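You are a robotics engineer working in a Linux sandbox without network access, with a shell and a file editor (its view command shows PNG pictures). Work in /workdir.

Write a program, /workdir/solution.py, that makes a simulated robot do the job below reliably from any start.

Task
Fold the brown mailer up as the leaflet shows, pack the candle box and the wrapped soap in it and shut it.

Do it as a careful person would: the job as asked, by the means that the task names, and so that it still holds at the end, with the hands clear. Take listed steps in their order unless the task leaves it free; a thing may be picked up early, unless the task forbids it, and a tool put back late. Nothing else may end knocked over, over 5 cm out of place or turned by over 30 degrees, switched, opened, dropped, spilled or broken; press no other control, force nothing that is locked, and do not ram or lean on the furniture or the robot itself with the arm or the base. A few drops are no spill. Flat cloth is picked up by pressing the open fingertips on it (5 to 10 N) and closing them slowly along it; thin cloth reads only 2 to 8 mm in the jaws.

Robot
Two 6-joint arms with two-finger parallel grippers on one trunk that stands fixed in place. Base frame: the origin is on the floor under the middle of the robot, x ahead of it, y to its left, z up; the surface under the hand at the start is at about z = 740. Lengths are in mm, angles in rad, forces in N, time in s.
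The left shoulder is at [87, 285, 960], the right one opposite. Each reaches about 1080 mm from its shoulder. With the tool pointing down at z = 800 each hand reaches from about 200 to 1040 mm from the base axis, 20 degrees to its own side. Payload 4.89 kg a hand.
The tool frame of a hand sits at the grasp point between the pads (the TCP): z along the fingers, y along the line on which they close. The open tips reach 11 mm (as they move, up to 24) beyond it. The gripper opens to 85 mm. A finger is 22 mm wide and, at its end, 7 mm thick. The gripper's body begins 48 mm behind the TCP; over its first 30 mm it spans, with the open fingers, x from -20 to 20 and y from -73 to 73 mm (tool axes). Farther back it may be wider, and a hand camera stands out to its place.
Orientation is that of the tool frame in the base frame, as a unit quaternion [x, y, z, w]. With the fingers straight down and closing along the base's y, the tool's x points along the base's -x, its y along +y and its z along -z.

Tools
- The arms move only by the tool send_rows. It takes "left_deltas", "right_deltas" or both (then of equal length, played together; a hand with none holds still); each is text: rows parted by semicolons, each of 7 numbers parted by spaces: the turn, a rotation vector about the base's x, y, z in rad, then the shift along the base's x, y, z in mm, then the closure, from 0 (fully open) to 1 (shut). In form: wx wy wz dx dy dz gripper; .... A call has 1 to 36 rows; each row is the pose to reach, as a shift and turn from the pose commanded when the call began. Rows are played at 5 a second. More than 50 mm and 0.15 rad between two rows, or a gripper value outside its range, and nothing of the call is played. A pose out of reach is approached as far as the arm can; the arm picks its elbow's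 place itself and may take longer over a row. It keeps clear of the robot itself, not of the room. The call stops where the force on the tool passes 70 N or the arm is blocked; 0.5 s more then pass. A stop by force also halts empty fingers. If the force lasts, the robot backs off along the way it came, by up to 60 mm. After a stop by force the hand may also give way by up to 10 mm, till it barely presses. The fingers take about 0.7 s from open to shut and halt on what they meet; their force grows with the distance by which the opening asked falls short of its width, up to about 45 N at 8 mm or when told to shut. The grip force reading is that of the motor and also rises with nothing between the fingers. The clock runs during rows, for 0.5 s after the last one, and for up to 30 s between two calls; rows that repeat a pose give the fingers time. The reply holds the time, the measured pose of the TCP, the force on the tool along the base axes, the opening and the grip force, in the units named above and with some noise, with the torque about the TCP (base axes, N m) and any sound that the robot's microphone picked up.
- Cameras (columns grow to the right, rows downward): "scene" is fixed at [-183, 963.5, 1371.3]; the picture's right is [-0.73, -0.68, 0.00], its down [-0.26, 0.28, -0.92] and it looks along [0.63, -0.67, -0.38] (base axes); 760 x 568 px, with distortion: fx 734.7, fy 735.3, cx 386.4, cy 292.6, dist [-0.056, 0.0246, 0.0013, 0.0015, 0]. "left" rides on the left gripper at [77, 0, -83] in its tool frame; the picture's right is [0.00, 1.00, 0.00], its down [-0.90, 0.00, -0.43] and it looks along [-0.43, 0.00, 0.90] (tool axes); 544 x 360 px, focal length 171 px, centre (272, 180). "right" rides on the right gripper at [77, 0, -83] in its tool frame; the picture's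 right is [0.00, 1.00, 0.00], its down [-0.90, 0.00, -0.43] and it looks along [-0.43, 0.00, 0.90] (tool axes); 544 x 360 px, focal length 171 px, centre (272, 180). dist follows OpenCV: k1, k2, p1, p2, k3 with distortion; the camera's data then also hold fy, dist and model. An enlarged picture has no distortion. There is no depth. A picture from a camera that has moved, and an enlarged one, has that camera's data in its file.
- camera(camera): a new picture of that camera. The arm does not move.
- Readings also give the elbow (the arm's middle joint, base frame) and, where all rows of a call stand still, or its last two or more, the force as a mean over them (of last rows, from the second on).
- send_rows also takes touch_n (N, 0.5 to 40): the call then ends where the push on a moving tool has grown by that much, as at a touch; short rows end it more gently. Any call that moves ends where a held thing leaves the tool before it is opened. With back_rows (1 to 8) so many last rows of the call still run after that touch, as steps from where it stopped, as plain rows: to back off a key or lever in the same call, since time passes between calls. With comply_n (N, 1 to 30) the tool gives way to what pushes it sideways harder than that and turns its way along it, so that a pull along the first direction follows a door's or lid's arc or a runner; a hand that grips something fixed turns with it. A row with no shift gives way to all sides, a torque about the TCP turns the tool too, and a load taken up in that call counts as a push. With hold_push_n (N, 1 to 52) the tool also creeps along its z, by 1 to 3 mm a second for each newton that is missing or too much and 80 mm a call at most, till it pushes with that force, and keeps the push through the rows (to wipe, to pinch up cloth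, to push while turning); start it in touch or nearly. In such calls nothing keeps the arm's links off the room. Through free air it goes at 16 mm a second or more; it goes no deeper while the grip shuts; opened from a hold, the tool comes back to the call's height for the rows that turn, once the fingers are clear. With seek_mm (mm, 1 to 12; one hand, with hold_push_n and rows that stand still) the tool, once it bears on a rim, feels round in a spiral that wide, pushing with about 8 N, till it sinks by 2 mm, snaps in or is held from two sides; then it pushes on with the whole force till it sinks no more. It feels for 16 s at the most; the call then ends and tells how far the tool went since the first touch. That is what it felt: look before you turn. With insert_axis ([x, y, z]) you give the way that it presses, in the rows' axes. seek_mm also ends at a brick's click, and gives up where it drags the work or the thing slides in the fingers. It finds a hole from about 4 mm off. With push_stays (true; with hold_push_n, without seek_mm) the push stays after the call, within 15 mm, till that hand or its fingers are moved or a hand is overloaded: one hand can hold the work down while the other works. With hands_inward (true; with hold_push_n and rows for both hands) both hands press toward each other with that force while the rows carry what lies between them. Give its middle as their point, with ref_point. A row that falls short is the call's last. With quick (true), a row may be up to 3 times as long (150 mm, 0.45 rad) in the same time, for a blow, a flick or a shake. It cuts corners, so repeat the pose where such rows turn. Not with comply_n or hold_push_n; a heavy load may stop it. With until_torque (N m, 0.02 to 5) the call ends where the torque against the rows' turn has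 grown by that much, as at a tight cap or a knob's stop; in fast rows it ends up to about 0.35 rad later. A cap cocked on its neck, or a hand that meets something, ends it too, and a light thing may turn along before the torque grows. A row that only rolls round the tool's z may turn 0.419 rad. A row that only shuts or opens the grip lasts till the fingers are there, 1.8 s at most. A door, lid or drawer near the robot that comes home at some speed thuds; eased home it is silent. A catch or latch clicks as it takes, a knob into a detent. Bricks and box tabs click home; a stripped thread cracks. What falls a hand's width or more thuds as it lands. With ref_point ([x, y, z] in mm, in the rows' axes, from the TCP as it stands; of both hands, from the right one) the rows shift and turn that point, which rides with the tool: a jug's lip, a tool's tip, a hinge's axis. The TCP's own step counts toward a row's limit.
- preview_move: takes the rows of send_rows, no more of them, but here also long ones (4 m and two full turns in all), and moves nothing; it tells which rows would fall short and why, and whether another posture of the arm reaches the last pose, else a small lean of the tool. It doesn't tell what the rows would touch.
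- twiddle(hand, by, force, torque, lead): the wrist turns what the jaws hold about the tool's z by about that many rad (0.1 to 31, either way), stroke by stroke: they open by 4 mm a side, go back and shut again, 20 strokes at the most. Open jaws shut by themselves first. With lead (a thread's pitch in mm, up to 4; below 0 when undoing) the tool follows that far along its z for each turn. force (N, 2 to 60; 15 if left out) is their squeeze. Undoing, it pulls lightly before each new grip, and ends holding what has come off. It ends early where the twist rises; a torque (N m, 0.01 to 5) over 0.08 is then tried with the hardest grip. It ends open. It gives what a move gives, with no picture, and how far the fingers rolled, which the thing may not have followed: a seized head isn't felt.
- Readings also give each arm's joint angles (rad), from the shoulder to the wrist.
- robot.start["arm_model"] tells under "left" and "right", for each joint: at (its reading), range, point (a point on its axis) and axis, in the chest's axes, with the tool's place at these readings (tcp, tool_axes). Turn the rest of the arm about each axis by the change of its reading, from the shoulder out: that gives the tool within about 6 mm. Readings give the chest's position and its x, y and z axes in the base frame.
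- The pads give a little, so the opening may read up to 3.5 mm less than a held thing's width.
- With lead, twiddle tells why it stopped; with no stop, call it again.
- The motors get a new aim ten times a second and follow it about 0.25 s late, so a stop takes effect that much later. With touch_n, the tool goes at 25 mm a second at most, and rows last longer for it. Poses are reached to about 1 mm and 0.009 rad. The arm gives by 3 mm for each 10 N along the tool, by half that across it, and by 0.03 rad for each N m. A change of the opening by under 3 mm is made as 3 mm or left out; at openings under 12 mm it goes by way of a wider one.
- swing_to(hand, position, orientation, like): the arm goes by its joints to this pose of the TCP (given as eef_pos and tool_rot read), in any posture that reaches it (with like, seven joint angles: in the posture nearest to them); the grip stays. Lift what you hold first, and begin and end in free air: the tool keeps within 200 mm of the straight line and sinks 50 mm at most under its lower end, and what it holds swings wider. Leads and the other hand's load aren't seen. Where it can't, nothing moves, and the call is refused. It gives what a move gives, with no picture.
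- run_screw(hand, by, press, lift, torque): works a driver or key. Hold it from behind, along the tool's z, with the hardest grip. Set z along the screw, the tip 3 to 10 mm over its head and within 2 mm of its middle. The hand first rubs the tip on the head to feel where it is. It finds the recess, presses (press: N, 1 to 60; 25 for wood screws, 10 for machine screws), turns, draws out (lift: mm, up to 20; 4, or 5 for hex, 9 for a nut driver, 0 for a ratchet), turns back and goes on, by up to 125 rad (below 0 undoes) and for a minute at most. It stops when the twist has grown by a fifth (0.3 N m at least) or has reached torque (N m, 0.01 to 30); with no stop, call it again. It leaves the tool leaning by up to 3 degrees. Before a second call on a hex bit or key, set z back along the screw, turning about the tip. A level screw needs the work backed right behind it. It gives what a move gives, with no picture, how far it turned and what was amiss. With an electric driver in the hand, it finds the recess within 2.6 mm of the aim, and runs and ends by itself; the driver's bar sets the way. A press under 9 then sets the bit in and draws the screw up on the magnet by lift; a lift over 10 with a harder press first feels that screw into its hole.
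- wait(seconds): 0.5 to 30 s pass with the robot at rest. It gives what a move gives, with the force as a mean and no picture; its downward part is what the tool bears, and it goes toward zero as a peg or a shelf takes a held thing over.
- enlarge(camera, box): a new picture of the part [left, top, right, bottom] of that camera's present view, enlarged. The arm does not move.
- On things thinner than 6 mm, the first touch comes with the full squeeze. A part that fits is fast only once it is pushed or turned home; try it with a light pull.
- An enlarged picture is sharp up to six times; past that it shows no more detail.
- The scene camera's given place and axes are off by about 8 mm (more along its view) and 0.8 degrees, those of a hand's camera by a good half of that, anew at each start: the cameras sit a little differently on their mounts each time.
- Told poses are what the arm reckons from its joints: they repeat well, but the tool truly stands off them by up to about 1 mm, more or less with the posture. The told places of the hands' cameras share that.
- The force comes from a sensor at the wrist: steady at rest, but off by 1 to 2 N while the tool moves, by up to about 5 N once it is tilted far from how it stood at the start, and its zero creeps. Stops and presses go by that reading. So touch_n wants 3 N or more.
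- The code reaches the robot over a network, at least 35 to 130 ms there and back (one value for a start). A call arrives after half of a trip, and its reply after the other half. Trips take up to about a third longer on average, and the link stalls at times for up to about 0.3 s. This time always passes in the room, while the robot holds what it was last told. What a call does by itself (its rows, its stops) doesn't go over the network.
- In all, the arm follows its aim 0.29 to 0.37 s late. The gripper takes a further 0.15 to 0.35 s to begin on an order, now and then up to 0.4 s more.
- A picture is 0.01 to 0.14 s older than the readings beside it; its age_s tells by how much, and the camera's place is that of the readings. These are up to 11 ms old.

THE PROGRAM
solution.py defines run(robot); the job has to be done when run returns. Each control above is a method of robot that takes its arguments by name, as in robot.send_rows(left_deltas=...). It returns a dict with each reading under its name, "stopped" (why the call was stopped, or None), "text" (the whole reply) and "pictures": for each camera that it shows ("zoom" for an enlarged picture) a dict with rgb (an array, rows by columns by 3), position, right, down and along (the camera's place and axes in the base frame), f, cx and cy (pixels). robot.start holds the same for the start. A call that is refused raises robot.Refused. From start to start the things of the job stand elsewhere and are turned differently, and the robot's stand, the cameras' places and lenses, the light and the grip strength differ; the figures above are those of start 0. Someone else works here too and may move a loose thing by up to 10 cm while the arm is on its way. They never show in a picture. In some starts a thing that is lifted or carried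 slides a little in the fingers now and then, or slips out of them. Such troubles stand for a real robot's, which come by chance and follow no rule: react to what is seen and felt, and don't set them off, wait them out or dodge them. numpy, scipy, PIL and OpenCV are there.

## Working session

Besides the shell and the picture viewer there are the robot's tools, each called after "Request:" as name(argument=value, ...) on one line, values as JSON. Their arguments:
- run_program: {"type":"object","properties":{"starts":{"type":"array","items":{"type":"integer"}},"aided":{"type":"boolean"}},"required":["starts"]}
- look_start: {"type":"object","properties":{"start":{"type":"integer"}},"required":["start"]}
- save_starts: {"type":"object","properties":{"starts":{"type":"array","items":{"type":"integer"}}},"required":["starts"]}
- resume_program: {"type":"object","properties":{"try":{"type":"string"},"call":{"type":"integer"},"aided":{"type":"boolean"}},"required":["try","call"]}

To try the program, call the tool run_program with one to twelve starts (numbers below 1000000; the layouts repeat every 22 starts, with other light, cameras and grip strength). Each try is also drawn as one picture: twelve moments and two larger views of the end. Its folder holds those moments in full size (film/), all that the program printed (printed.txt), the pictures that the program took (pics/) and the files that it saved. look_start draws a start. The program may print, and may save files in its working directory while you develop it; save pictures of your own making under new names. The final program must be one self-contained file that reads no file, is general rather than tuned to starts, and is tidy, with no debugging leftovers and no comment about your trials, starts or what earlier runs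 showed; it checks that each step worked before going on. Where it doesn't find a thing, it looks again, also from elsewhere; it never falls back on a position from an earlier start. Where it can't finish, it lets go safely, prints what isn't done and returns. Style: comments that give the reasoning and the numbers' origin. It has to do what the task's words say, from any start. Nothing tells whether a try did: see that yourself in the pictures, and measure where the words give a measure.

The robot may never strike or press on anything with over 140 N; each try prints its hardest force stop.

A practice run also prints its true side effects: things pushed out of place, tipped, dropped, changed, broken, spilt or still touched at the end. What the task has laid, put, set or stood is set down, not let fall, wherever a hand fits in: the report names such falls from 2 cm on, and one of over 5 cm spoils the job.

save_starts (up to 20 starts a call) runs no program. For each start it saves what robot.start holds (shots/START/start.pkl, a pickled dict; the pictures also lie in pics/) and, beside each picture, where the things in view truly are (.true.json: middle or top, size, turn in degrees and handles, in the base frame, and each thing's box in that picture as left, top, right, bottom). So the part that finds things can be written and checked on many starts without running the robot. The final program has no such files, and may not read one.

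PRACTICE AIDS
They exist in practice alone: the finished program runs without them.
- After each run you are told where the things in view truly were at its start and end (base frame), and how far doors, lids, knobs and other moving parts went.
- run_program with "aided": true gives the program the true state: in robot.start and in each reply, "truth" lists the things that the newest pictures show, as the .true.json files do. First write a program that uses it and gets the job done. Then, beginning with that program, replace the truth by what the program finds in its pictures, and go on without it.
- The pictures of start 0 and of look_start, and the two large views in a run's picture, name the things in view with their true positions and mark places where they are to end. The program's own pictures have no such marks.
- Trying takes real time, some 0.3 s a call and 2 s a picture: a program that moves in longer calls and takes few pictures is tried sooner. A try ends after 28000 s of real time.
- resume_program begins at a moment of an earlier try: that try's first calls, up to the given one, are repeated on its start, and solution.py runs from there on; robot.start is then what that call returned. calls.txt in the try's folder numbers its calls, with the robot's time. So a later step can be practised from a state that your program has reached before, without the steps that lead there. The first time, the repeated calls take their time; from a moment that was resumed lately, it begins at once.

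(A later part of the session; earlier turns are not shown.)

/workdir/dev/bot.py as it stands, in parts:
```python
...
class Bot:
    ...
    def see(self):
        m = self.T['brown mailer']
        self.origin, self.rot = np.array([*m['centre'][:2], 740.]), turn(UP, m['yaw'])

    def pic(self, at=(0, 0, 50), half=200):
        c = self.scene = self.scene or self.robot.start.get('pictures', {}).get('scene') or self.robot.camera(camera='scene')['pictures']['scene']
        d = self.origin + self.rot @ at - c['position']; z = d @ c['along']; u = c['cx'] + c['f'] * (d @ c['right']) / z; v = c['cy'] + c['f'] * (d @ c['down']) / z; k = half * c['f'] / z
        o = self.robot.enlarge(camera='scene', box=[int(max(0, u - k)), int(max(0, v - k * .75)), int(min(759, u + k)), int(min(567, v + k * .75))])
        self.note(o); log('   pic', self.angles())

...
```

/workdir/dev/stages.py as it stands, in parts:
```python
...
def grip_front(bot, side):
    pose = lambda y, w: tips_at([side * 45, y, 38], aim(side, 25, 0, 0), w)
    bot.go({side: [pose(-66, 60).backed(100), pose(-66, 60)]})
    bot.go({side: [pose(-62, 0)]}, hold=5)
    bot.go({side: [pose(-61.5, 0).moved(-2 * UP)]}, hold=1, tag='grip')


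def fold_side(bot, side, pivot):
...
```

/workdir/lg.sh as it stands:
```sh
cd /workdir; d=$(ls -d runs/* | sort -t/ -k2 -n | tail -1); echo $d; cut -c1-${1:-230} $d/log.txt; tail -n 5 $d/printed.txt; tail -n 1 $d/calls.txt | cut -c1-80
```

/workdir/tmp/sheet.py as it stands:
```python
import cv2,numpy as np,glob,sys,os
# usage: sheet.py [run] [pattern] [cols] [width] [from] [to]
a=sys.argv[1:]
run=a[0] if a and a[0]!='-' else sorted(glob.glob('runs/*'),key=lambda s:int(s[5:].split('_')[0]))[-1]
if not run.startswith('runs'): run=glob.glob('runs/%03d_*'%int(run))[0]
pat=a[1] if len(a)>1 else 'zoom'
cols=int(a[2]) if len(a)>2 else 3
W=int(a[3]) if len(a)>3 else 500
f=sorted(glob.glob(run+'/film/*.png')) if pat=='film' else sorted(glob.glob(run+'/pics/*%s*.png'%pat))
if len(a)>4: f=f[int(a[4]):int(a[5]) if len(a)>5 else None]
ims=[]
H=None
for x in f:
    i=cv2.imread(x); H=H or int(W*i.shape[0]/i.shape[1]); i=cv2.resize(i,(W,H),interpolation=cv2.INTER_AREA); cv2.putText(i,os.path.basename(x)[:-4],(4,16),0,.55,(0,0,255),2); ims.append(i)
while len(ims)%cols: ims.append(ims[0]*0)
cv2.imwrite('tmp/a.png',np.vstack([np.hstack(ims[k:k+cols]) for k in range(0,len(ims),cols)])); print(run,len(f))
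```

Request:
resume_program(try="018_start2", call=28, aided=true)

```text
start 2: the program ran to its end; ended at 206 s after 52 calls; force stops 0; side effects: none; picture: runs/021_start2/film.png
truly, at the start (base frame, mm): brown mailer middle [634.0, -88.0, 741.0], turned -100.0 degrees; candle box middle [610.0, 306.0, 749.0], turned 125.0 degrees; brown mailer inside top [638.0, -89.0, 743.0], turned -100.0 degrees; wrapped soap middle [623.0, -494.0, 750.0], turned 11.0 degrees; brown mailer left front ear middle [567.0, 59.0, 741.0], turned to -0.0 degrees (shut 90.0, open 0.0); brown mailer right inner wall middle [597.0, -294.0, 741.0], turned to 0.0 degrees (shut 90.0, open 0.0); brown mailer right wall top middle [603.0, -260.0, 741.0], turned to 0.0 degrees (shut 90.0, open 0.0); brown mailer right front ear middle [520.0, -202.0, 741.0], turned to -0.0 degrees (shut 90.0, open 0.0); brown mailer right outer wall middle [609.0, -226.0, 741.0], turned to 0.0 degrees (shut 90.0, open 0.0); brown mailer left wall top middle [665.0, 84.0, 741.0], turned to 0.0 degrees (shut 90.0, open 0.0); brown mailer left outer wall middle [658.0, 50.0, 741.0], turned to 0.0 degrees (shut 90.0, open 0.0); brown mailer left inner wall middle [671.0, 118.0, 741.0], turned to 0.0 degrees (shut 90.0, open 0.0); brown mailer front wall middle [542.0, -72.0, 741.0], turned to 0.0 degrees (shut 90.0, open 0.0); brown mailer right back ear middle [701.0, -234.0, 741.0], turned to 0.0 degrees (shut 90.0, open 0.0); brown mailer left back ear middle [747.0, 26.0, 741.0], turned to 0.0 degrees (shut 90.0, open 0.0); brown mailer back wall middle [726.0, -104.0, 741.0], turned to -0.0 degrees (shut 90.0, open 0.0)
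truly, at the end (base frame, mm): brown mailer middle [562.0, 2.0, 741.0], turned -89.0 degrees; candle box middle [610.0, 306.0, 749.0], turned 125.0 degrees; brown mailer inside top [566.0, 2.0, 743.0], turned -89.0 degrees; wrapped soap middle [623.0, -494.0, 750.0], turned 11.0 degrees; brown mailer right inner wall middle [566.0, -207.0, 742.0], turned to 0.0 degrees (shut 90.0, open 0.0); brown mailer left inner wall middle [558.0, 211.0, 742.0], turned to 0.3 degrees (shut 90.0, open 0.0); brown mailer left lid wing middle [665.0, 125.0, 857.0], turned to 1.2 degrees (shut 90.0, open 0.0); brown mailer right lid wing middle [670.0, -116.0, 857.0], turned to 0.4 degrees (shut 90.0, open 0.0); brown mailer right wall top middle [565.0, -173.0, 742.0], turned to 0.0 degrees (shut 90.0, open 0.0); brown mailer left wall top middle [559.0, 177.0, 742.0], turned to -0.3 degrees (shut 90.0, open 0.0); brown mailer right front ear middle [514.0, -106.0, 781.0], turned to 84.4 degrees (shut 90.0, open 0.0); brown mailer left front ear middle [510.0, 109.0, 781.0], turned to 83.7 degrees (shut 90.0, open 0.0); brown mailer right outer wall middle [564.0, -138.0, 742.0], turned to 0.1 degrees (shut 90.0, open 0.0); brown mailer left outer wall middle [559.0, 142.0, 742.0], turned to 0.0 degrees (shut 90.0, open 0.0); brown mailer right back ear middle [611.0, -104.0, 780.0], turned to 84.3 degrees (shut 90.0, open 0.0); brown mailer left back ear middle [607.0, 111.0, 780.0], turned to 84.6 degrees (shut 90.0, open 0.0)
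truly, parts that move: brown mailer left front ear turns from 90 (shut) to 0 (open) degrees: -0 at the start, -1.1 to 161.2 on the way, 83.7 at the end; brown mailer right inner wall turns from 90 (shut) to 0 (open) degrees: 0 at the start, 0 to 0 on the way, 0 at the end; brown mailer right wall top turns from 90 (shut) to 0 (open) degrees: 0 at the start, 0 to 0 on the way, 0 at the end; brown mailer right front ear turns from 90 (shut) to 0 (open) degrees: -0 at the start, -1.1 to 162 on the way, 84.4 at the end; brown mailer right outer wall turns from 90 (shut) to 0 (open) degrees: 0 at the start, 0 to 0.6 on the way, 0.1 at the end; brown mailer left wall top turns from 90 (shut) to 0 (open) degrees: 0 at the start, -0.3 to 1.8 on the way, -0.3 at the end; brown mailer left outer wall turns from 90 (shut) to 0 (open) degrees: 0 at the start, 0 to 2.1 on the way, 0 at the end; brown mailer left inner wall turns from 90 (shut) to 0 (open) degrees: 0 at the start, 0 to 1.5 on the way, 0.3 at the end
```

```bash
sh /workdir/lg.sh; cd /workdir; python3 tmp/sheet.py - zoom 3 520
```

```text
runs/021_start2
rolled    68 l[-55. -68.  72.] F[ 1. -1. -2.] w3 | r[ 97. 283.  40.] F[-0.  0.  1.] w85  M[561   4 777] -90 t10 FW=76 LOW=2 LWT=2
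rod       70 r[ 43. 268.  40.] F[-0.  0.  1.] w85 (-2)  M[561   4 777] -90 t10 FW=76 LOW=2 LWT=2
down      72 l[-44. -68.  41.] F[-2. -2.  6.] w3 (0)  M[562   1 744] -90 t3 FW=81
open      75 l[-45. -68.  43.] F[ 1. -0. -1.] w40 (0)  M[562   1 744] -90 t3 FW=75
hold      83 l[-49. -16.   2.] F[-2. -8. 32.] w72 (0)  M[562   2 741] -89 t0 BW=4 FW=74 L=3
100       88 r[ 32.  46. 240.] F[-0.  4.  1.] w85 (31)  M[564   2 741] -88 t0 BW=93 FW=74 L=9
42        92 r[ 32. 232. 153.] F[-0. -0.  1.] w85 (32)  M[564   2 741] -88 t0 BW=42 FW=74
hold      101 l[-205.   -0.    6.] F[ 0. -6. 30.] w86 (1)  M[563   2 742] -88 t0 BW=42 FW=74
108       107 r[ 58.  10. 201.] F[-0.  1.  1.] w0 (32)  M[563   2 742] -88 t0 BW=105 L=7
112       110 r[ 61.  -3. 197.] F[-0.  1.  1.] w0 (32)  M[563   2 742] -88 t0 BW=108 L=6
slid      114 r[30. 44. 50.] F[-0.  1.  3.] w0 (32)  M[563   2 741] -88 t0 BW=124 FW=74
140       117 r[31. 31. 43.] F[-1.  6.  4.] w0 (32)  M[562   2 741] -89 t0 BW=138 FW=74 LBE=-3 RBE=-3
158       120 r[31. 24. 37.] F[-2. 11. 20.] w0 (32)  M[561   2 741] -89 t0 BW=146 FW=74 LBE=-20 RBE=-20
80        124 r[221. 119. 152.] F[-0.  0.  0.] w0 (32)  M[561   2 742] -89 t0 BW=80 FW=74 LBE=-7 RBE=-7
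done      130 r[290. -29. 209.] F[1. 0. 0.] w85 | l[-290.  -30.  198.] F[-1.  0. -1.] w85  M[561   2 741] -89 t0 LBE=-7 RBE=-7
   pic M[561   2 741] -89 t0 LBE=-7 RBE=-7
hold      135 l[-44.  -8.   2.] F[-2. -8. 33.] w62 (-0)  M[561   2 741] -89 t0 BW=80 FW=74 LBE=-7 RBE=-7
back ear  137 r[133. 104.  15.] F[-0. -0.  1.] w0 (32)  M[561   2 741] -89 t0 BW=80 FW=74 LBE=-7 RBE=-7
  90      142 r[114.  21.  25.] F[1. 0. 0.] w0 (32)  M[561   2 741] -89 t0 BW=85 FW=74 LBE=-7 RBE=87
  165     145 r[67. 48. 28.] F[ 0. -0.  0.] w0 (32)  M[561   2 741] -89 t0 BW=69 FW=74 LBE=-7 RBE=162
  off     149 r[208.  18. 105.] F[-0.  0.  0.] w0 (32)  M[561   2 741] -89 t0 BW=68 FW=74 LBE=-7 RBE=84
front ear 151 r[ 133. -104.   15.] F[0. 0. 0.] w0 (33)  M[561   2 741] -89 t0 BW=68 FW=74 LBE=-7 RBE=84
  90      155 r[113. -22.  25.] F[ 1. -0.  1.] w0 (33)  M[561   2 741] -89 t0 BW=68 FW=79 LBE=-7 RBE=84 RFE=87
  165     158 r[ 67. -48.  29.] F[0. 1. 1.] w0 (32)  M[561   2 741] -89 t0 BW=68 FW=65 LBE=-7 RBE=84 RFE=162
  off     162 r[202. -43. 108.] F[-0.  0.  0.] w0 (32)  M[561   2 741] -89 t0 BW=68 FW=65 LBE=-7 RBE=84 RFE=84
done      166 r[290. -30. 209.] F[ 0.  0. -0.] w85 | l[-291.  -31.  210.] F[-0.  0. -1.] w85  M[561   2 741] -89 t0 LBE=-7 RBE=84 RFE=84
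   pic M[561   2 741] -89 t0 LBE=-7 RBE=84 RFE=84
hold      173 r[45. -8.  3.] F[ 2. -9. 32.] w63 (-1)  M[562   2 741] -89 t0 BW=68 FW=65 LBE=-7 RBE=84 RFE=84
back ear  175 l[-133.  103.   16.] F[-3. -0. -1.] w0 (32)  M[562   2 741] -89 t0 BW=68 FW=65 LBE=-7 RBE=84 RFE=84
  90      180 l[-113.   21.   25.] F[-2. -1. -3.] w0 (33)  M[562   2 741] -89 t0 BW=85 FW=65 LBE=88 RBE=84 RFE=84
  165     184 l[-67.  48.  28.] F[ 0. -2. -1.] w0 (32)  M[562   2 741] -89 t0 BW=68 FW=65 LBE=162 RBE=84 RFE=84
  off     187 l[-207.   17.  105.] F[-2. -1. -4.] w0 (33)  M[562   2 741] -89 t0 BW=68 FW=65 LBE=85 RBE=84 RFE=84
front ear 190 l[-133. -104.   16.] F[-0. -1. -3.] w0 (32)  M[562   2 741] -89 t0 BW=68 FW=65 LBE=85 RBE=84 RFE=84
  90      194 l[-112.  -21.   25.] F[-3. -1. -2.] w0 (32)  M[562   2 741] -89 t0 BW=68 FW=80 LBE=85 LFE=88 RBE=84 RFE=84
  165     197 l[-68. -48.  29.] F[-2.  0.  0.] w0 (32)  M[562   2 741] -89 t0 BW=68 FW=64 LBE=85 LFE=161 RBE=84 RFE=84
  off     201 l[-202.  -43.  109.] F[-1. -0. -3.] w0 (32)  M[562   2 741] -89 t0 BW=68 FW=64 LBE=85 LFE=84 RBE=84 RFE=84
done      206 r[290. -31. 210.] F[-0.  0.  0.] w85 | l[-291.  -30.  211.] F[-1. -0. -1.] w85  M[562   2 741] -89 t0 LBE=85 LFE=84 RBE=84 RFE=84
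   pic M[562   2 741] -89 t0 LBE=85 LFE=84 RBE=84 RFE=84
80 205.5 s enlarge
runs/021_start2 3
```

View /workdir/tmp/a.png

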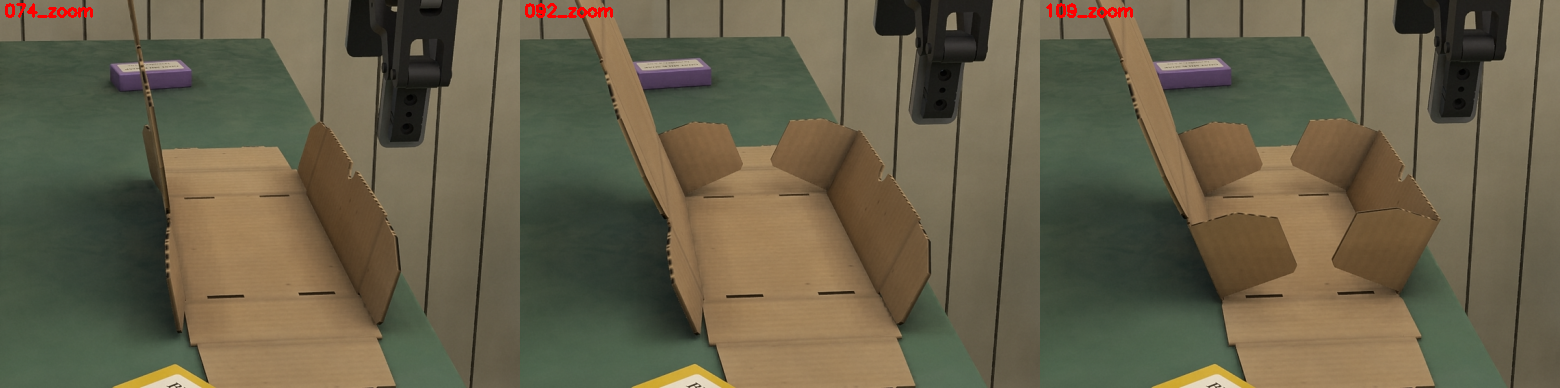

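```bash
cd /workdir; cat dev/model.py; cat dev/bot.py
```

```text
import numpy as np
from scipy.spatial.transform import Rotation

UP = np.array([0.0, 0.0, 1.0])
HAND = {1: 'right', -1: 'left'}


def unit(v):
    v = np.asarray(v, float)
    return v / np.linalg.norm(v)


def turn(axis, degrees):
    return Rotation.from_rotvec(unit(axis) * np.radians(degrees)).as_matrix()


def mirrored(half):
    return half + [(-x, y) for x, y in half[::-1]]


def make_panels():
    panels = {
        'base': (None, (0, 0), (1, 0), mirrored([(108, -61.5), (108, 61.5)])),
        'front': ('base', (0, -61.5), (-1, 0), mirrored([(105, -61.5), (105, -124)])),
        'back': ('base', (0, 61.5), (1, 0), mirrored([(105, 61.5), (105, 124.3)])),
        'lid': ('back', (0, 124.3), (1, 0), mirrored([(97, 124.3), (97, 244.1)])),
        'tuck': ('lid', (0, 244.1), (1, 0), mirrored([(92, 244.1), (92, 277), (87, 291), (73, 298)])),
    }
    ear = [(105, 63.5), (159, 63.5), (162, 66), (162, 106), (136, 119), (105, 121)]
    right = {
        'front ear': ('front', 105, [(x, -y) for x, y in ear]),
        'back ear': ('back', 105, ear),
        'outer': ('base', 108.2, [(108.2, -62.5), (171.4, -62.5), (171.4, 62.5), (108.2, 62.5)]),
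        'top': ('outer', 171.4, [(171.4, -58.5), (178, -58.5), (178, 58.5), (171.4, 58.5)]),
        'inner': ('top', 178, [(178, -58.5), (238.5, -56), (238.5, 56), (178, 58.5)]),
        'wing': ('lid', 97.1, [(97.1, 126), (110, 129), (126, 140), (151, 175), (151, 215), (97.1, 236)]),
    }
    for side in (1, -1):
        for name, (parent, x, outline) in right.items():
            parent = (parent, side) if parent in right else parent
            panels[name, side] = (parent, (side * x, 0), (0, -side), [(side * a, b) for a, b in outline])
    return panels


PANELS = make_panels()


def folded(panel, angles):
    """Rotation and shift that take a panel of the flat blank to its folded place."""
    parent, (x, y), (ax, ay), _ = PANELS[panel]
    if parent is None:
        return np.eye(3), np.zeros(3)
    rot, shift = folded(parent, angles)
    own, pivot = turn((ax, ay, 0), angles.get(panel, 0)), np.array([x, y, 1.5])
    return rot @ own, shift + rot @ (pivot - own @ pivot)


def spot(panel, angles, x, y, z=1.5):
    rot, shift = folded(panel, angles)
    return rot @ [x, y, z] + shift


def tip_reach(width):
    return np.sqrt(57.5 ** 2 - (width / 2 - 5.5) ** 2) - 33.0


def axes(z, x):
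    z = unit(z)
    x = unit(np.asarray(x, float) - z * (z @ x))
    return np.column_stack([x, np.cross(z, x), z])


def aim(side, lean, toward, camera):
    """Tool axes: wrist leaning by `lean` toward azimuth `toward`; camera at azimuth `camera` before the lean."""
    way = lambda a: np.array([side * np.cos(np.radians(a)), np.sin(np.radians(a)), 0.0])
    return turn(np.cross(UP, way(toward)), lean) @ axes(-UP, way(camera))


class Pose:
    """Tool pose by its TCP, axes and opening."""

    def __init__(self, point, rot, width):
        self.point, self.rot, self.width = np.array(point, float), rot, float(width)

    def moved(self, shift=(0, 0, 0), rot=np.eye(3), about=(0, 0, 0), width=None):
        point = rot @ (self.point - about) + about + np.asarray(shift, float)
        return Pose(point, rot @ self.rot, self.width if width is None else width)

    def backed(self, by, width=None):
        return self.moved(-by * self.rot[:, 2], width=width)

    def tip(self):
        return self.point + self.rot[:, 2] * tip_reach(self.width)


def tips_at(point, rot, width, finger=None):
    """Pose with the middle between the fingertips at point, or the inner edge of the tip that lies toward `finger`."""
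    y = 0 if finger is None else np.sign(rot[:, 1] @ finger) * width / 2
    return Pose(np.asarray(point, float) - rot @ [0, y, tip_reach(width)], rot, width)


def rod_at(point, normal, rot):
    """Shut fingers whose nearest corner touches the face with this outward normal at point."""
    x, y, z = np.asarray(normal) @ rot
    clear = max(11 * abs(x) + 7 * abs(y), 7.5 * abs(x) + 13.2 * abs(y) + 7 * z)
    return tips_at(point + clear * np.asarray(normal), rot, 0)


def finger_at(point, normal, rot, width, finger):
    """One open finger, the one toward `finger`, touching the face with this outward normal at point."""
    x, y, z = np.asarray(normal) @ rot
    y *= -np.sign(rot[:, 1] @ finger)
    clear = max(11 * abs(x) + max(0, 7 * y), 7.5 * abs(x) + 13.2 * y + 7 * z)
    return tips_at(point + clear * np.asarray(normal), rot, width, finger)


np.set_printoptions(precision=0, suppress=True, linewidth=220)
LOG = open('log.txt', 'w')
def log(*a): print(*a, file=LOG, flush=True)


class Bot:
    def __init__(self, robot):
        self.robot, self.T = robot, {}
        self.reading = robot.start
        self.told = {s: self.measured(s) for s in HAND}
        self.origin, self.rot = np.zeros(3), np.eye(3)
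        self.note(robot.start); self.scene=None

    def measured(self, side):
        r, h = self.reading, HAND[side]
        w = r[h + '_grip_width']
        return Pose(r[h + '_eef_pos'], Rotation.from_quat(r[h + '_tool_rot']).as_matrix(), 0 if w < 12 else min(85, w))

    def out(self, pose): return pose.moved(self.origin, self.rot)
    def local(self, pose): return pose.moved(-self.origin).moved(rot=self.rot.T)
    def at(self, side): return self.local(self.told[side])
    def force(self, side): return self.rot.T @ self.reading[HAND[side] + '_ft_force']

    def note(self, o):
        self.fresh = []
        for t in o.get('truth') or []:
            n = t['name'].replace('brown mailer ', ''); self.T[n] = t; self.fresh.append(n)

    def angles(self):
        ab = lambda n: ''.join(w[0] for w in n.split()).upper()
        m = self.T.get('brown mailer', {})
        return 'M%s %.0f t%s ' % (np.array(m.get('centre')).astype(int), m.get('yaw'), m.get('tilt')) + ' '.join('%s=%.0f' % (ab(n), self.T[n]['now']) for n in sorted(self.fresh) if 'now' in self.T[n] and abs(self.T[n]['now']) > 1.5)

    def see(self):
        m = self.T['brown mailer']
        self.origin, self.rot = np.array([*m['centre'][:2], 740.]), turn(UP, m['yaw'])

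    def pic(self, at=(0, 0, 50), half=200):
        c = self.scene = self.scene or self.robot.start.get('pictures', {}).get('scene') or self.robot.camera(camera='scene')['pictures']['scene']
        d = self.origin + self.rot @ at - c['position']; z = d @ c['along']; u = c['cx'] + c['f'] * (d @ c['right']) / z; v = c['cy'] + c['f'] * (d @ c['down']) / z; k = half * c['f'] / z
        o = self.robot.enlarge(camera='scene', box=[int(max(0, u - k)), int(max(0, v - k * .75)), int(min(759, u + k)), int(min(567, v + k * .75))])
        self.note(o); log('   pic', self.angles())

    def cam(self, side):
        o = self.robot.camera(camera=HAND[side]); self.note(o); log('   cam', self.angles())

    def go(self, paths, step=45, hold=0, tag='', **options):
        rows = {}
        for side, path in paths.items():
            a, rows[side] = self.told[side], []
            for b in map(self.out, path):
                swing = Rotation.from_matrix(b.rot @ a.rot.T).as_rotvec()
                n = int(max(np.linalg.norm(b.point - a.point) / step, np.linalg.norm(swing) / 0.14)) + 1
                for k in np.arange(1, n + 1) / n:
                    rows[side].append(Pose(a.point + k * (b.point - a.point), Rotation.from_rotvec(k * swing).as_matrix() @ a.rot, a.width + k * (b.width - a.width)))
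                a = b
        count = max(map(len, rows.values())) + hold
        for side in rows: rows[side] += rows[side][-1:] * (count - len(rows[side]))
        first = 0
        while first < count:
            for side in rows:
                a = self.told[side]
                options[HAND[side] + '_deltas'] = ';'.join(' '.join('%.4f' % v for v in (*Rotation.from_matrix(b.rot @ a.rot.T).as_rotvec(), *(b.point - a.point), np.clip(1 - b.width / 85, 0, 1))) for b in rows[side][first:first + 36])
                self.told[side] = rows[side][first:first + 36][-1]
            o = self.reading = self.robot.send_rows(**options); self.note(o); first += 36
            extra = [l for l in o['text'].split('\n') if not l.startswith(('time', 'left_', 'right_', 'chest', 'left joints', 'right joints')) and 'changed by as much as was asked' not in l]
            if extra and 'held thing left' not in extra[0]: log('   >>', extra)
            if o['stopped'] or 'hold_push_n' in options or 'reach' in o['text']:
                for side in rows: self.told[side] = self.measured(side).moved(width=self.told[side].width)
                break
        if tag: log('%-9s %.0f' % (tag, o['time']), ' | '.join('%s%s F%s w%.0f' % (HAND[s][0], self.local(self.measured(s)).tip(), self.force(s), o[HAND[s] + '_grip_width']) for s in paths), *['(%.0f)' % self.force(s)[2] for s in HAND if s not in paths], 'STOP' if o['stopped'] else '', self.angles())
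        return o
```

```bash
cd /workdir; cat dev/stages.py; cat dev/m.py; cat mk.sh lg.sh; cat dev/chk.py
```

```text
def standby(side):
    return tips_at([side * 290, -30, 210], aim(side, 15, 0, -90), 85)


def press_pose(side, x, y, width, lean=5, toward=-90, camera=-90):
    pose = tips_at([side * x, y, 3], aim(side, lean, toward, camera), width)
    return pose.moved(UP * 11 * abs(pose.rot[2, 0]))


def hold_down(bot, side, pose, height=90):
    bot.go({side: [pose.moved(UP * height), pose.moved(UP * 12), pose.moved(UP * 3)]})
    bot.go({side: [pose]}, hold=9, hold_push_n=32, push_stays=True, insert_axis=[0, 0, -1], tag='hold')


def let_up(bot, side, height=100):
    bot.go({side: [bot.at(side).moved(UP * 20)]}, step=8)
    bot.go({side: [bot.at(side).moved(UP * height)]})


def pinch_front(side, angle, width, radius=33, off=0):
    rot, _ = folded('front', {'front': angle})
    return tips_at(spot('front', {'front': angle}, side * 45, -61.5 - radius, 1.5 + off), axes(rot[:, 1], [side, 0, 0]), width)


def fold_front(bot):
    hold_down(bot, 1, press_pose(1, 62, 15, 50, 30, 0, 0))
    rot = aim(-1, 35, -90, 0)
    under = lambda y, z: tips_at([-45, y, z], rot, 85, -UP)
    lifted = lambda a: tips_at(spot('front', {'front': a}, -45, -124, 0) + 12 * rot[:, 2], rot, 85, -UP)
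    bot.go({-1: [under(-160, 60), under(-150, 0), under(-130, -12), under(-118, -11)]}, tag='under')
    bot.go({-1: [lifted(a) for a in (5, 10, 20, 30, 40, 50)]}, step=8, tag='50')
    bot.go({-1: [pinch_front(-1, 55, w, 34 + w * 13 / 85, w / 2 - 1.5) for w in (85, 70, 55, 40, 25, 12)] + [pinch_front(-1, 55, 0, 34)]}, step=8, hold=4, tag='pinch')
    let_up(bot, 1)
    bot.go({1: [standby(1)]})
    bot.go({-1: [pinch_front(-1, a, 0) for a in np.linspace(55, 146, 12)]}, step=8, hold=2, tag='146')
    bot.go({-1: [pinch_front(-1, a, 0) for a in np.linspace(146, 80, 8)]}, step=8, tag='80')


def slide_to(bot, side, origin, rot):
    grip = bot.at(side)
    bot.origin, bot.rot = np.array(origin, float), rot
    bot.go({side: [grip]}, step=15, tag='slid')


def under_tuck(angle, width=85):
    x = np.interp(angle, (7, 40), (68, 58))
    off = np.interp(angle, (7, 40, 60, 90, 112), (18, 26, 21, 11, 12))
    return tips_at(spot('lid', {'back': angle}, x, 267, -off), aim(1, 52, 0, -90), width, -UP)


def on_back(angle, y=112):
    rot = aim(1, np.interp(y, (112, 267), (40, 50)), np.interp(y, (112, 190, 267), (25, 25, 5)), 180)
    return rod_at(spot('lid', {'back': angle}, np.interp(y, (112, 267), (30, 60)), y, 0), -folded('back', {'back': angle})[0][:, 2], rot)


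def fold_back(bot):
    grip = bot.at(-1)
    start = under_tuck(6.8)
    bot.go({-1: [grip.moved(rot=turn((0, -1, 0), 10), about=(-241, 0, 0))], 1: [start.moved((70, 15, 100)), start.moved((55, 15, 0))]}, step=30, tag='rolled')
    bot.go({1: [start.moved((25, 0, 0)), start]}, step=15, tag='rod')
    bot.go({-1: [grip]}, step=8, tag='down')
    bot.go({-1: [grip.moved(width=40)]}, hold=3, tag='open')
    bot.go({-1: [grip.backed(90, 40)]})
    hold_down(bot, -1, press_pose(-1, 50, -18, 70, 0))
    bot.go({1: [under_tuck(a) for a in np.linspace(8, 98, 12)]}, step=20, hold=1, tag='100')
    bot.go({1: [under_tuck(a) for a in np.linspace(98, 42, 6)]}, step=20, tag='42')
    let_up(bot, -1)
    hold_down(bot, -1, press_pose(-1, 205, 0, 85, 25, 0, 0))
    bot.go({1: [under_tuck(a) for a in np.linspace(42, 105, 8)] + [under_tuck(108, 0)]}, step=20, hold=1, tag='108')
    bot.go({1: [on_back(112, 267)]}, step=20, tag='112')
    bot.go({1: [on_back(a, y) for a, y in zip(np.linspace(112, 122, 4), np.linspace(267, 112, 4))]}, step=12, hold=1, tag='slid')
    bot.go({1: [on_back(a) for a in np.linspace(122, 140, 4)]}, step=5, hold=2, tag='140')
    bot.go({1: [on_back(a) for a in np.linspace(140, 158, 4)]}, step=5, hold=3, tag='158')
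    bot.go({1: [on_back(a) for a in np.linspace(158, 115, 5)] + [on_back(115).moved((40, 70, 10)), on_back(115).moved((190, 70, 100))]}, step=20, tag='80')
    let_up(bot, -1)
    bot.go({s: [standby(s)] for s in HAND}, tag='done')


EAR_AIMS = {'back': ((0, 45, 25), (45, 45, 0), (90, 40, -20), (130, 30, -45), (165, 22, -70)),
            'front': ((0, 40, -30), (45, 40, -20), (90, 40, 0), (130, 30, 20), (165, 20, 50))}


def on_ear(side, wall, angle, gap=0):
    panel, way = (wall + ' ear', side), 1 if wall == 'back' else -1
    angles = {wall: np.interp(angle, (-30, 0, 90, 150), (80, 88, 86, 70)), panel: angle}
    keys = np.array(EAR_AIMS[wall])
    lean, toward = (np.interp(angle, keys[:, 0], keys[:, k]) for k in (1, 2))
    return rod_at(spot(panel, angles, side * 147, way * 82, -gap), -folded(panel, angles)[0][:, 2], aim(side, lean, toward, -90))


def fold_ear(bot, side, wall):
    start = on_ear(side, wall, -25, 10)
    bot.go({side: [start.backed(30).moved(UP * 80), start.backed(30), start]}, tag=wall + ' ear')
    bot.go({side: [on_ear(side, wall, a) for a in np.linspace(-25, 90, 10)]}, step=10, tag='  90')
    bot.go({side: [on_ear(side, wall, a) for a in np.linspace(90, 165, 7)]}, step=10, hold=1, tag='  165')
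    bot.go({side: [on_ear(side, wall, a) for a in np.linspace(165, 65, 7)] + [on_ear(side, wall, 65).backed(110)]}, step=20, tag='  off')


def fold_ears(bot, side):
    hold_down(bot, -side, press_pose(-side, 45, -8, 60, 0))
    for wall in ('back', 'front'):
        fold_ear(bot, side, wall)
    let_up(bot, -side)
    bot.go({s: [standby(s)] for s in HAND}, tag='done')


def side_angles(side, outer, rolled):
    return {('outer', side): outer, ('top', side): rolled / 2, ('inner', side): rolled / 2}


def pinch_side(side, outer, rolled, width, radius=33, off=0, y=-25):
    angles = side_angles(side, outer, rolled)
    rot, _ = folded(('inner', side), angles)
    return tips_at(spot(('inner', side), angles, side * (178 + radius), y, 1.5 + off), axes(-side * rot[:, 0], [0, -1, 0]), width)


def astride(side, outer, rolled, lean, gap=0, y=-5):
    angles = side_angles(side, outer, rolled)
    point, normal = spot(('inner', side), angles, side * 220, y, -gap), -folded(('inner', side), angles)[0][:, 2]
    width = np.clip((110.5 - side * point[0]) / np.cos(np.radians(lean)), 8, 85) if outer > 85 else 65
    return finger_at(point, normal, aim(side, lean, 0, -90), width, [-side, 0, 0])


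ROLL = ((38, 48, 40), (60, 55, 38), (75, 65, 35), (86, 80, 30), (90, 95, 23), (90, 110, 15), (90, 125, 8), (90, 140, 3), (90, 155, 0), (90, 170, 0))


def grip_front(bot, side):
    pose = lambda y, w: tips_at([side * 45, y, 38], aim(side, 25, 0, 0), w)
    bot.go({side: [pose(-66, 60).backed(100), pose(-66, 60)]})
    bot.go({side: [pose(-62, 0)]}, hold=5)
    bot.go({side: [pose(-61.5, 0).moved(-2 * UP)]}, hold=1, tag='grip')


def fold_side(bot, side, pivot):
    grip = bot.at(-side)
    rot = aim(side, 35, 0, -90)
    lifted = lambda a: tips_at(spot(('inner', side), side_angles(side, a, 0), side * 238.5, -25, 0) + 12 * rot[:, 2], rot, 85, -UP)
    start = lifted(7)
    tilt = np.degrees(34 / (238 + pivot))
    bot.go({-side: [grip.moved(rot=turn((0, -side, 0), tilt), about=(-side * pivot, 0, 0))], side: [start.moved((side * 30, 0, 100)), start.moved((side * 30, 0, 0))]}, step=30, tag='rolled')
    bot.go({side: [start]}, step=10, tag='under')
    bot.go({-side: [grip]}, step=6, tag='down')
    bot.go({side: [lifted(a) for a in np.linspace(7, 50, 7)]}, step=12, tag='50')
    bot.go({side: [pinch_side(side, 54, 0, w, 34 + w * 13 / 85, w / 2 - 1.5) for w in (85, 70, 55, 40, 25, 12)] + [pinch_side(side, 54, 0, 0, 34)]}, step=8, hold=4, tag='pinch')
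    bot.go({side: [pinch_side(side, a, b, 0) for a, b in zip(np.linspace(54, 10, 8), np.linspace(0, 108, 8))]}, step=8, hold=1, tag='crease')
    bot.go({side: [pinch_side(side, a, b, 0) for a, b in zip(np.linspace(10, 72, 6), np.linspace(108, 46, 6))]}, step=8, hold=1, tag='raise')
    bot.go({side: [pinch_side(side, a, 50, 0) for a in np.linspace(72, 40, 4)]}, step=8, tag='rest')
    bot.go({side: [pinch_side(side, 40, 50, 40)]}, hold=3)
    bot.go({side: [pinch_side(side, 40, 50, 40).backed(50)]}, tag='free')
    bot.pic(half=170)
    start = astride(side, *ROLL[0], gap=20)
    bot.go({side: [start.moved((0, 0, 50)), start]})
    for part in (ROLL[:4], ROLL[4:6], ROLL[6:8], ROLL[8:]):
        bot.go({side: [astride(side, *k) for k in part]}, step=4, hold=2, tag='roll %d' % part[-1][1])
    shut = astride(side, 90, 180, 0)
    bot.go({side: [tips_at([side * 104.9, -5, 24], shut.rot, 0)]}, step=3, hold=6, tag='squeeze')
    bot.pic(half=170)
    bot.go({side: [bot.at(side).moved(width=40)]}, hold=3, tag='open')
    bot.go({side: [bot.at(side).backed(90)]}, tag='off')


def run(robot):
    bot = Bot(robot); bot.see()
    fold_back(bot); bot.pic(); bot.see()
    fold_ears(bot, 1); bot.pic(); bot.see()
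    fold_ears(bot, -1); bot.pic()
cd /workdir; cat dev/model.py dev/bot.py dev/stages.py dev/m.py > solution.py; python3 -c "import solution" && rm -f log.txt
cd /workdir; d=$(ls -d runs/* | sort -t/ -k2 -n | tail -1); echo $d; cut -c1-${1:-230} $d/log.txt; tail -n 5 $d/printed.txt; tail -n 1 $d/calls.txt | cut -c1-80
import sys; sys.path.insert(0,'/workdir/dev')
from model import *
import kin
np.set_printoptions(precision=1,suppress=True,linewidth=200)
def nm(n): return n if isinstance(n,str) else n[0]+('R' if n[1]>0 else 'L')
def cloud(p,parts=('padp','padm','body')):
    g=kin.gripper(p.width); return np.vstack([g[k] for k in parts])@p.rot.T+p.point
def clear(p,ang,touch=(),table=True,k=3):
    """clearances; for panels in touch the pads are left out"""
    A=cloud(p); B=cloud(p,('body',)); out={}
    for n in PANELS:
        r,t=folded(n,ang); out[nm(n)]=kin.panel_dist(B if n in touch else A,r,t+r@[0,0,1.5],np.array(PANELS[n][3],float))
        if n in touch: out[nm(n)+'(pad)']=kin.panel_dist(cloud(p,('padp','padm')),r,t+r@[0,0,1.5],np.array(PANELS[n][3],float))
    if table: out['table']=(B if 'table' in touch else A)[:,2].min()
    return out
def show(p,ang,touch=(),table=True,k=4):
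    o=clear(p,ang,touch,table); return ' '.join('%s=%.0f'%x for x in sorted(o.items(),key=lambda x:x[1])[:k])
MW=turn(UP,-90)
def arm(side,p,cx=675,q=None):
    a=kin.Arm(HAND[side]); P=MW@p.point+[cx,0,740]; q,e=a.ik(P,MW@p.rot,q,n=80); return q,e,a.caps(q)
def arms(pl,pr,cx=675):
    ql,el,cl=arm(-1,pl,cx); qr,er,cr=arm(1,pr,cx)
    d=min(kin.segd(a[0],a[1],b[0],b[1])-a[2]-b[2] for a in cl for b in cr)
    from scipy.spatial import cKDTree
    g=cKDTree(cloud(pl)).query(cloud(pr))[0].min()
    return 'errL %.0f errR %.0f arm-arm %.0f grip-grip %.0f'%(el,er,d,g)
```

```bash
cd /workdir; cat > dev/m.py <<'E'


def run(robot):
    bot = Bot(robot); bot.see()
    grip_front(bot, -1); bot.pic(half=170)
    fold_side(bot, 1, 241); bot.pic(half=170)
E
sh mk.sh
```

```text
(no output)
```

Request:
resume_program(try="021_start2", call=80, aided=true)

```text
start 2: the program ran to its end; ended at 259 s after 27 calls; force stops 0; side effects: farm mailer front is still touched; picture: runs/022_start2/film.png
truly, at the start (base frame, mm): brown mailer middle [634.0, -88.0, 741.0], turned -100.0 degrees; candle box middle [610.0, 306.0, 749.0], turned 125.0 degrees; brown mailer inside top [638.0, -89.0, 743.0], turned -100.0 degrees; wrapped soap middle [623.0, -494.0, 750.0], turned 11.0 degrees; brown mailer left front ear middle [567.0, 59.0, 741.0], turned to -0.0 degrees (shut 90.0, open 0.0); brown mailer right inner wall middle [597.0, -294.0, 741.0], turned to 0.0 degrees (shut 90.0, open 0.0); brown mailer right wall top middle [603.0, -260.0, 741.0], turned to 0.0 degrees (shut 90.0, open 0.0); brown mailer right front ear middle [520.0, -202.0, 741.0], turned to -0.0 degrees (shut 90.0, open 0.0); brown mailer right outer wall middle [609.0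, -226.0, 741.0], turned to 0.0 degrees (shut 90.0, open 0.0); brown mailer left wall top middle [665.0, 84.0, 741.0], turned to 0.0 degrees (shut 90.0, open 0.0); brown mailer left outer wall middle [658.0, 50.0, 741.0], turned to 0.0 degrees (shut 90.0, open 0.0); brown mailer left inner wall middle [671.0, 118.0, 741.0], turned to 0.0 degrees (shut 90.0, open 0.0); brown mailer front wall middle [542.0, -72.0, 741.0], turned to 0.0 degrees (shut 90.0, open 0.0); brown mailer right back ear middle [701.0, -234.0, 741.0], turned to 0.0 degrees (shut 90.0, open 0.0); brown mailer left back ear middle [747.0, 26.0, 741.0], turned to 0.0 degrees (shut 90.0, open 0.0); brown mailer back wall middle [726.0, -104.0, 741.0], turned to -0.0 degrees (shut 90.0, open 0.0)
truly, at the end (base frame, mm): brown mailer middle [563.0, 2.0, 742.0], turned -89.0 degrees; candle box middle [611.0, 306.0, 749.0], turned 126.0 degrees; brown mailer inside top [567.0, 3.0, 743.0], turned -89.0 degrees; wrapped soap middle [623.0, -494.0, 750.0], turned 11.0 degrees; brown mailer front wall middle [501.0, 1.0, 773.0], turned to 89.9 degrees (shut 90.0, open 0.0); brown mailer right inner wall middle [565.0, -123.0, 817.0], turned to 60.6 degrees (shut 90.0, open 0.0); brown mailer left front ear middle [527.0, 110.0, 772.0], turned to 83.6 degrees (shut 90.0, open 0.0); brown mailer right wall top middle [566.0, -146.0, 794.0], turned to 27.7 degrees (shut 90.0, open 0.0); brown mailer right front ear middle [531.0, -105.0, 772.0], turned to 86.9 degrees (shut 90.0, open 0.0); brown mailer right back ear middle [610.0, -104.0, 779.0], turned to 84.4 degrees (shut 90.0, open 0.0); brown mailer right lid wing middle [667.0, -116.0, 859.0], turned to 0.4 degrees (shut 90.0, open 0.0); brown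 mailer right outer wall middle [565.0, -126.0, 766.0], turned to 51.2 degrees (shut 90.0, open 0.0); brown mailer left outer wall middle [560.0, 142.0, 742.0], turned to 0.5 degrees (shut 90.0, open 0.0); brown mailer left back ear middle [606.0, 111.0, 779.0], turned to 84.4 degrees (shut 90.0, open 0.0); brown mailer back wall middle [635.0, 4.0, 771.0], turned to 70.7 degrees (shut 90.0, open 0.0); brown mailer left wall top middle [560.0, 177.0, 742.0], turned to -0.3 degrees (shut 90.0, open 0.0)
truly, parts that move: brown mailer left front ear turns from 90 (shut) to 0 (open) degrees: -0 at the start, -1.1 to 161.2 on the way, 83.6 at the end; brown mailer right inner wall turns from 90 (shut) to 0 (open) degrees: 0 at the start, 0 to 106.6 on the way, 60.6 at the end; brown mailer right wall top turns from 90 (shut) to 0 (open) degrees: 0 at the start, 0 to 59.3 on the way, 27.7 at the end; brown mailer right front ear turns from 90 (shut) to 0 (open) degrees: -0 at the start, -1.1 to 162 on the way, 86.9 at the end; brown mailer right outer wall turns from 90 (shut) to 0 (open) degrees: 0 at the start, 0 to 91.3 on the way, 51.2 at the end; brown mailer left wall top turns from 90 (shut) to 0 (open) degrees: 0 at the start, -0.3 to 1.8 on the way, -0.3 at the end; brown mailer left outer wall turns from 90 (shut) to 0 (open) degrees: 0 at the start, 0 to 3.9 on the way, 0.5 at the end; brown mailer left inner wall turns from 90 (shut) to 0 (open) degrees: 0 at the start, 0 to 1.5 on the way, 0.3 at the end
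```

```bash
cd /workdir; sh lg.sh; python3 tmp/sheet.py - zoom 2 700
```

```text
runs/022_start2
grip      213 l[-45. -61.  39.] F[-3. -2.  6.] w3 (-1)  M[563   2 742] -89 t0 BW=69 FW=90 LBE=84 LFE=84 RBE=84 RFE=84
   pic M[563   2 742] -89 t0 BW=69 FW=90 LBE=84 LFE=84 RBE=84 RFE=84
rolled    215 l[-48. -61.  49.] F[-1. -0. -2.] w3 | r[226. -24.  30.] F[-0.  0.  1.] w85  M[563   2 752] -89 t5 BW=69 FW=87 LBE=84 LFE=84 LOW=4 RBE=84 RFE=84
under     217 r[196. -24.  30.] F[ 0.  0. -0.] w85 (-2)  M[563   2 752] -89 t5 BW=69 FW=87 LBE=84 LFE=84 LOW=4 RBE=84 RFE=84
down      218 l[-45. -60.  39.] F[-2. -1.  7.] w3 (-0)  M[563   2 742] -89 t0 BW=69 FW=90 LBE=84 LFE=84 RBE=84 RFE=84 RIW=2 ROW=6 RWT=3
50        221 r[152. -25. 114.] F[ 1.  0. -1.] w85 (7)  M[563   2 742] -89 t0 BW=69 FW=90 LBE=84 LFE=84 RBE=84 RFE=86 RIW=8 ROW=41 RWT=9
pinch     224 r[172. -25.  88.] F[6. 0. 6.] w3 (7)  M[563   3 742] -89 t0 BW=69 FW=90 LBE=84 LFE=84 RBE=84 RFE=87 ROW=52
crease    228 r[157. -24.  48.] F[-3. -2.  1.] w3 (7)  M[563   1 741] -89 t0 BW=69 FW=90 LBE=84 LFE=84 RBE=84 RFE=84 RIW=52 ROW=6 RWT=59
raise     231 r[113. -25.  99.] F[4. 1. 5.] w3 (6)  M[563   3 742] -89 t0 BW=69 FW=90 LBE=84 LFE=84 RBE=84 RFE=88 RIW=17 ROW=66 RWT=36
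rest      234 r[161. -24.  82.] F[3. 1. 2.] w3 (4)  M[563   3 742] -89 t0 BW=69 FW=90 LBE=84 LFE=84 RBE=84 RFE=85 RIW=19 ROW=34 RWT=37
free      237 r[159. -25. 131.] F[ 0. -0. -0.] w40 (5)  M[563   3 741] -89 t0 BW=69 FW=90 LBE=84 LFE=84 RBE=84 RFE=84 RIW=21 ROW=30 RWT=29
   pic M[563   3 741] -89 t0 BW=69 FW=90 LBE=84 LFE=84 RBE=84 RFE=84 RIW=21 ROW=30 RWT=29
roll 80   248 r[91. -4. 71.] F[ 6. -1.  6.] w48 (5)  M[563   3 741] -89 t0 BW=69 FW=90 LBE=84 LFE=84 RBE=96 RFE=90 RIW=32 ROW=90 RWT=39
roll 110  250 r[92. -3. 56.] F[17. -2. 16.] w54 (5)  M[563   5 741] -88 t0 BW=69 FW=90 LBE=84 LFE=84 RBE=96 RFE=116 RIW=75 ROW=91 RWT=32
roll 140  252 r[95. -3. 57.] F[15. -9. 46.] w51 (4)  M[563   6 741] -88 t0 BW=69 FW=90 LBE=84 LFE=84 RBE=94 RFE=123 RIW=94 ROW=91 RWT=21
roll 170  254 r[95. -3. 56.] F[ -7. -11.  64.] w50 (3)  M[563   5 741] -88 t0 BW=70 FW=90 LBE=84 LFE=84 RBE=93 RFE=119 RIW=101 ROW=91 RWT=16
squeeze   256 r[97. -3. 55.] F[ -9. -10.  62.] w50 (3)  M[563   5 741] -88 t0 BW=70 FW=90 LBE=84 LFE=84 RBE=91 RFE=114 RIW=106 ROW=90 RWT=14
   pic M[563   5 741] -88 t0 BW=70 FW=90 LBE=84 LFE=84 RBE=91 RFE=114 RIW=106 ROW=90 RWT=14
open      258 r[99. -3. 55.] F[ -6. -11.  62.] w50 (3)  M[563   5 741] -88 t0 BW=71 FW=90 LBE=84 LFE=84 RBE=89 RFE=110 RIW=107 ROW=90 RWT=15
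off       259 r[105.  -5. 114.] F[-0.  0. -0.] w39 (0) STOP M[563   2 742] -89 t0 BW=71 FW=90 LBE=84 LFE=84 RBE=84 RFE=87 RIW=61 ROW=51 RWT=28
   pic M[563   3 742] -89 t0 BW=71 FW=90 LBE=84 LFE=84 RBE=84 RFE=87 RIW=61 ROW=51 RWT=28
107 259.1 s enlarge
runs/022_start2 5
```

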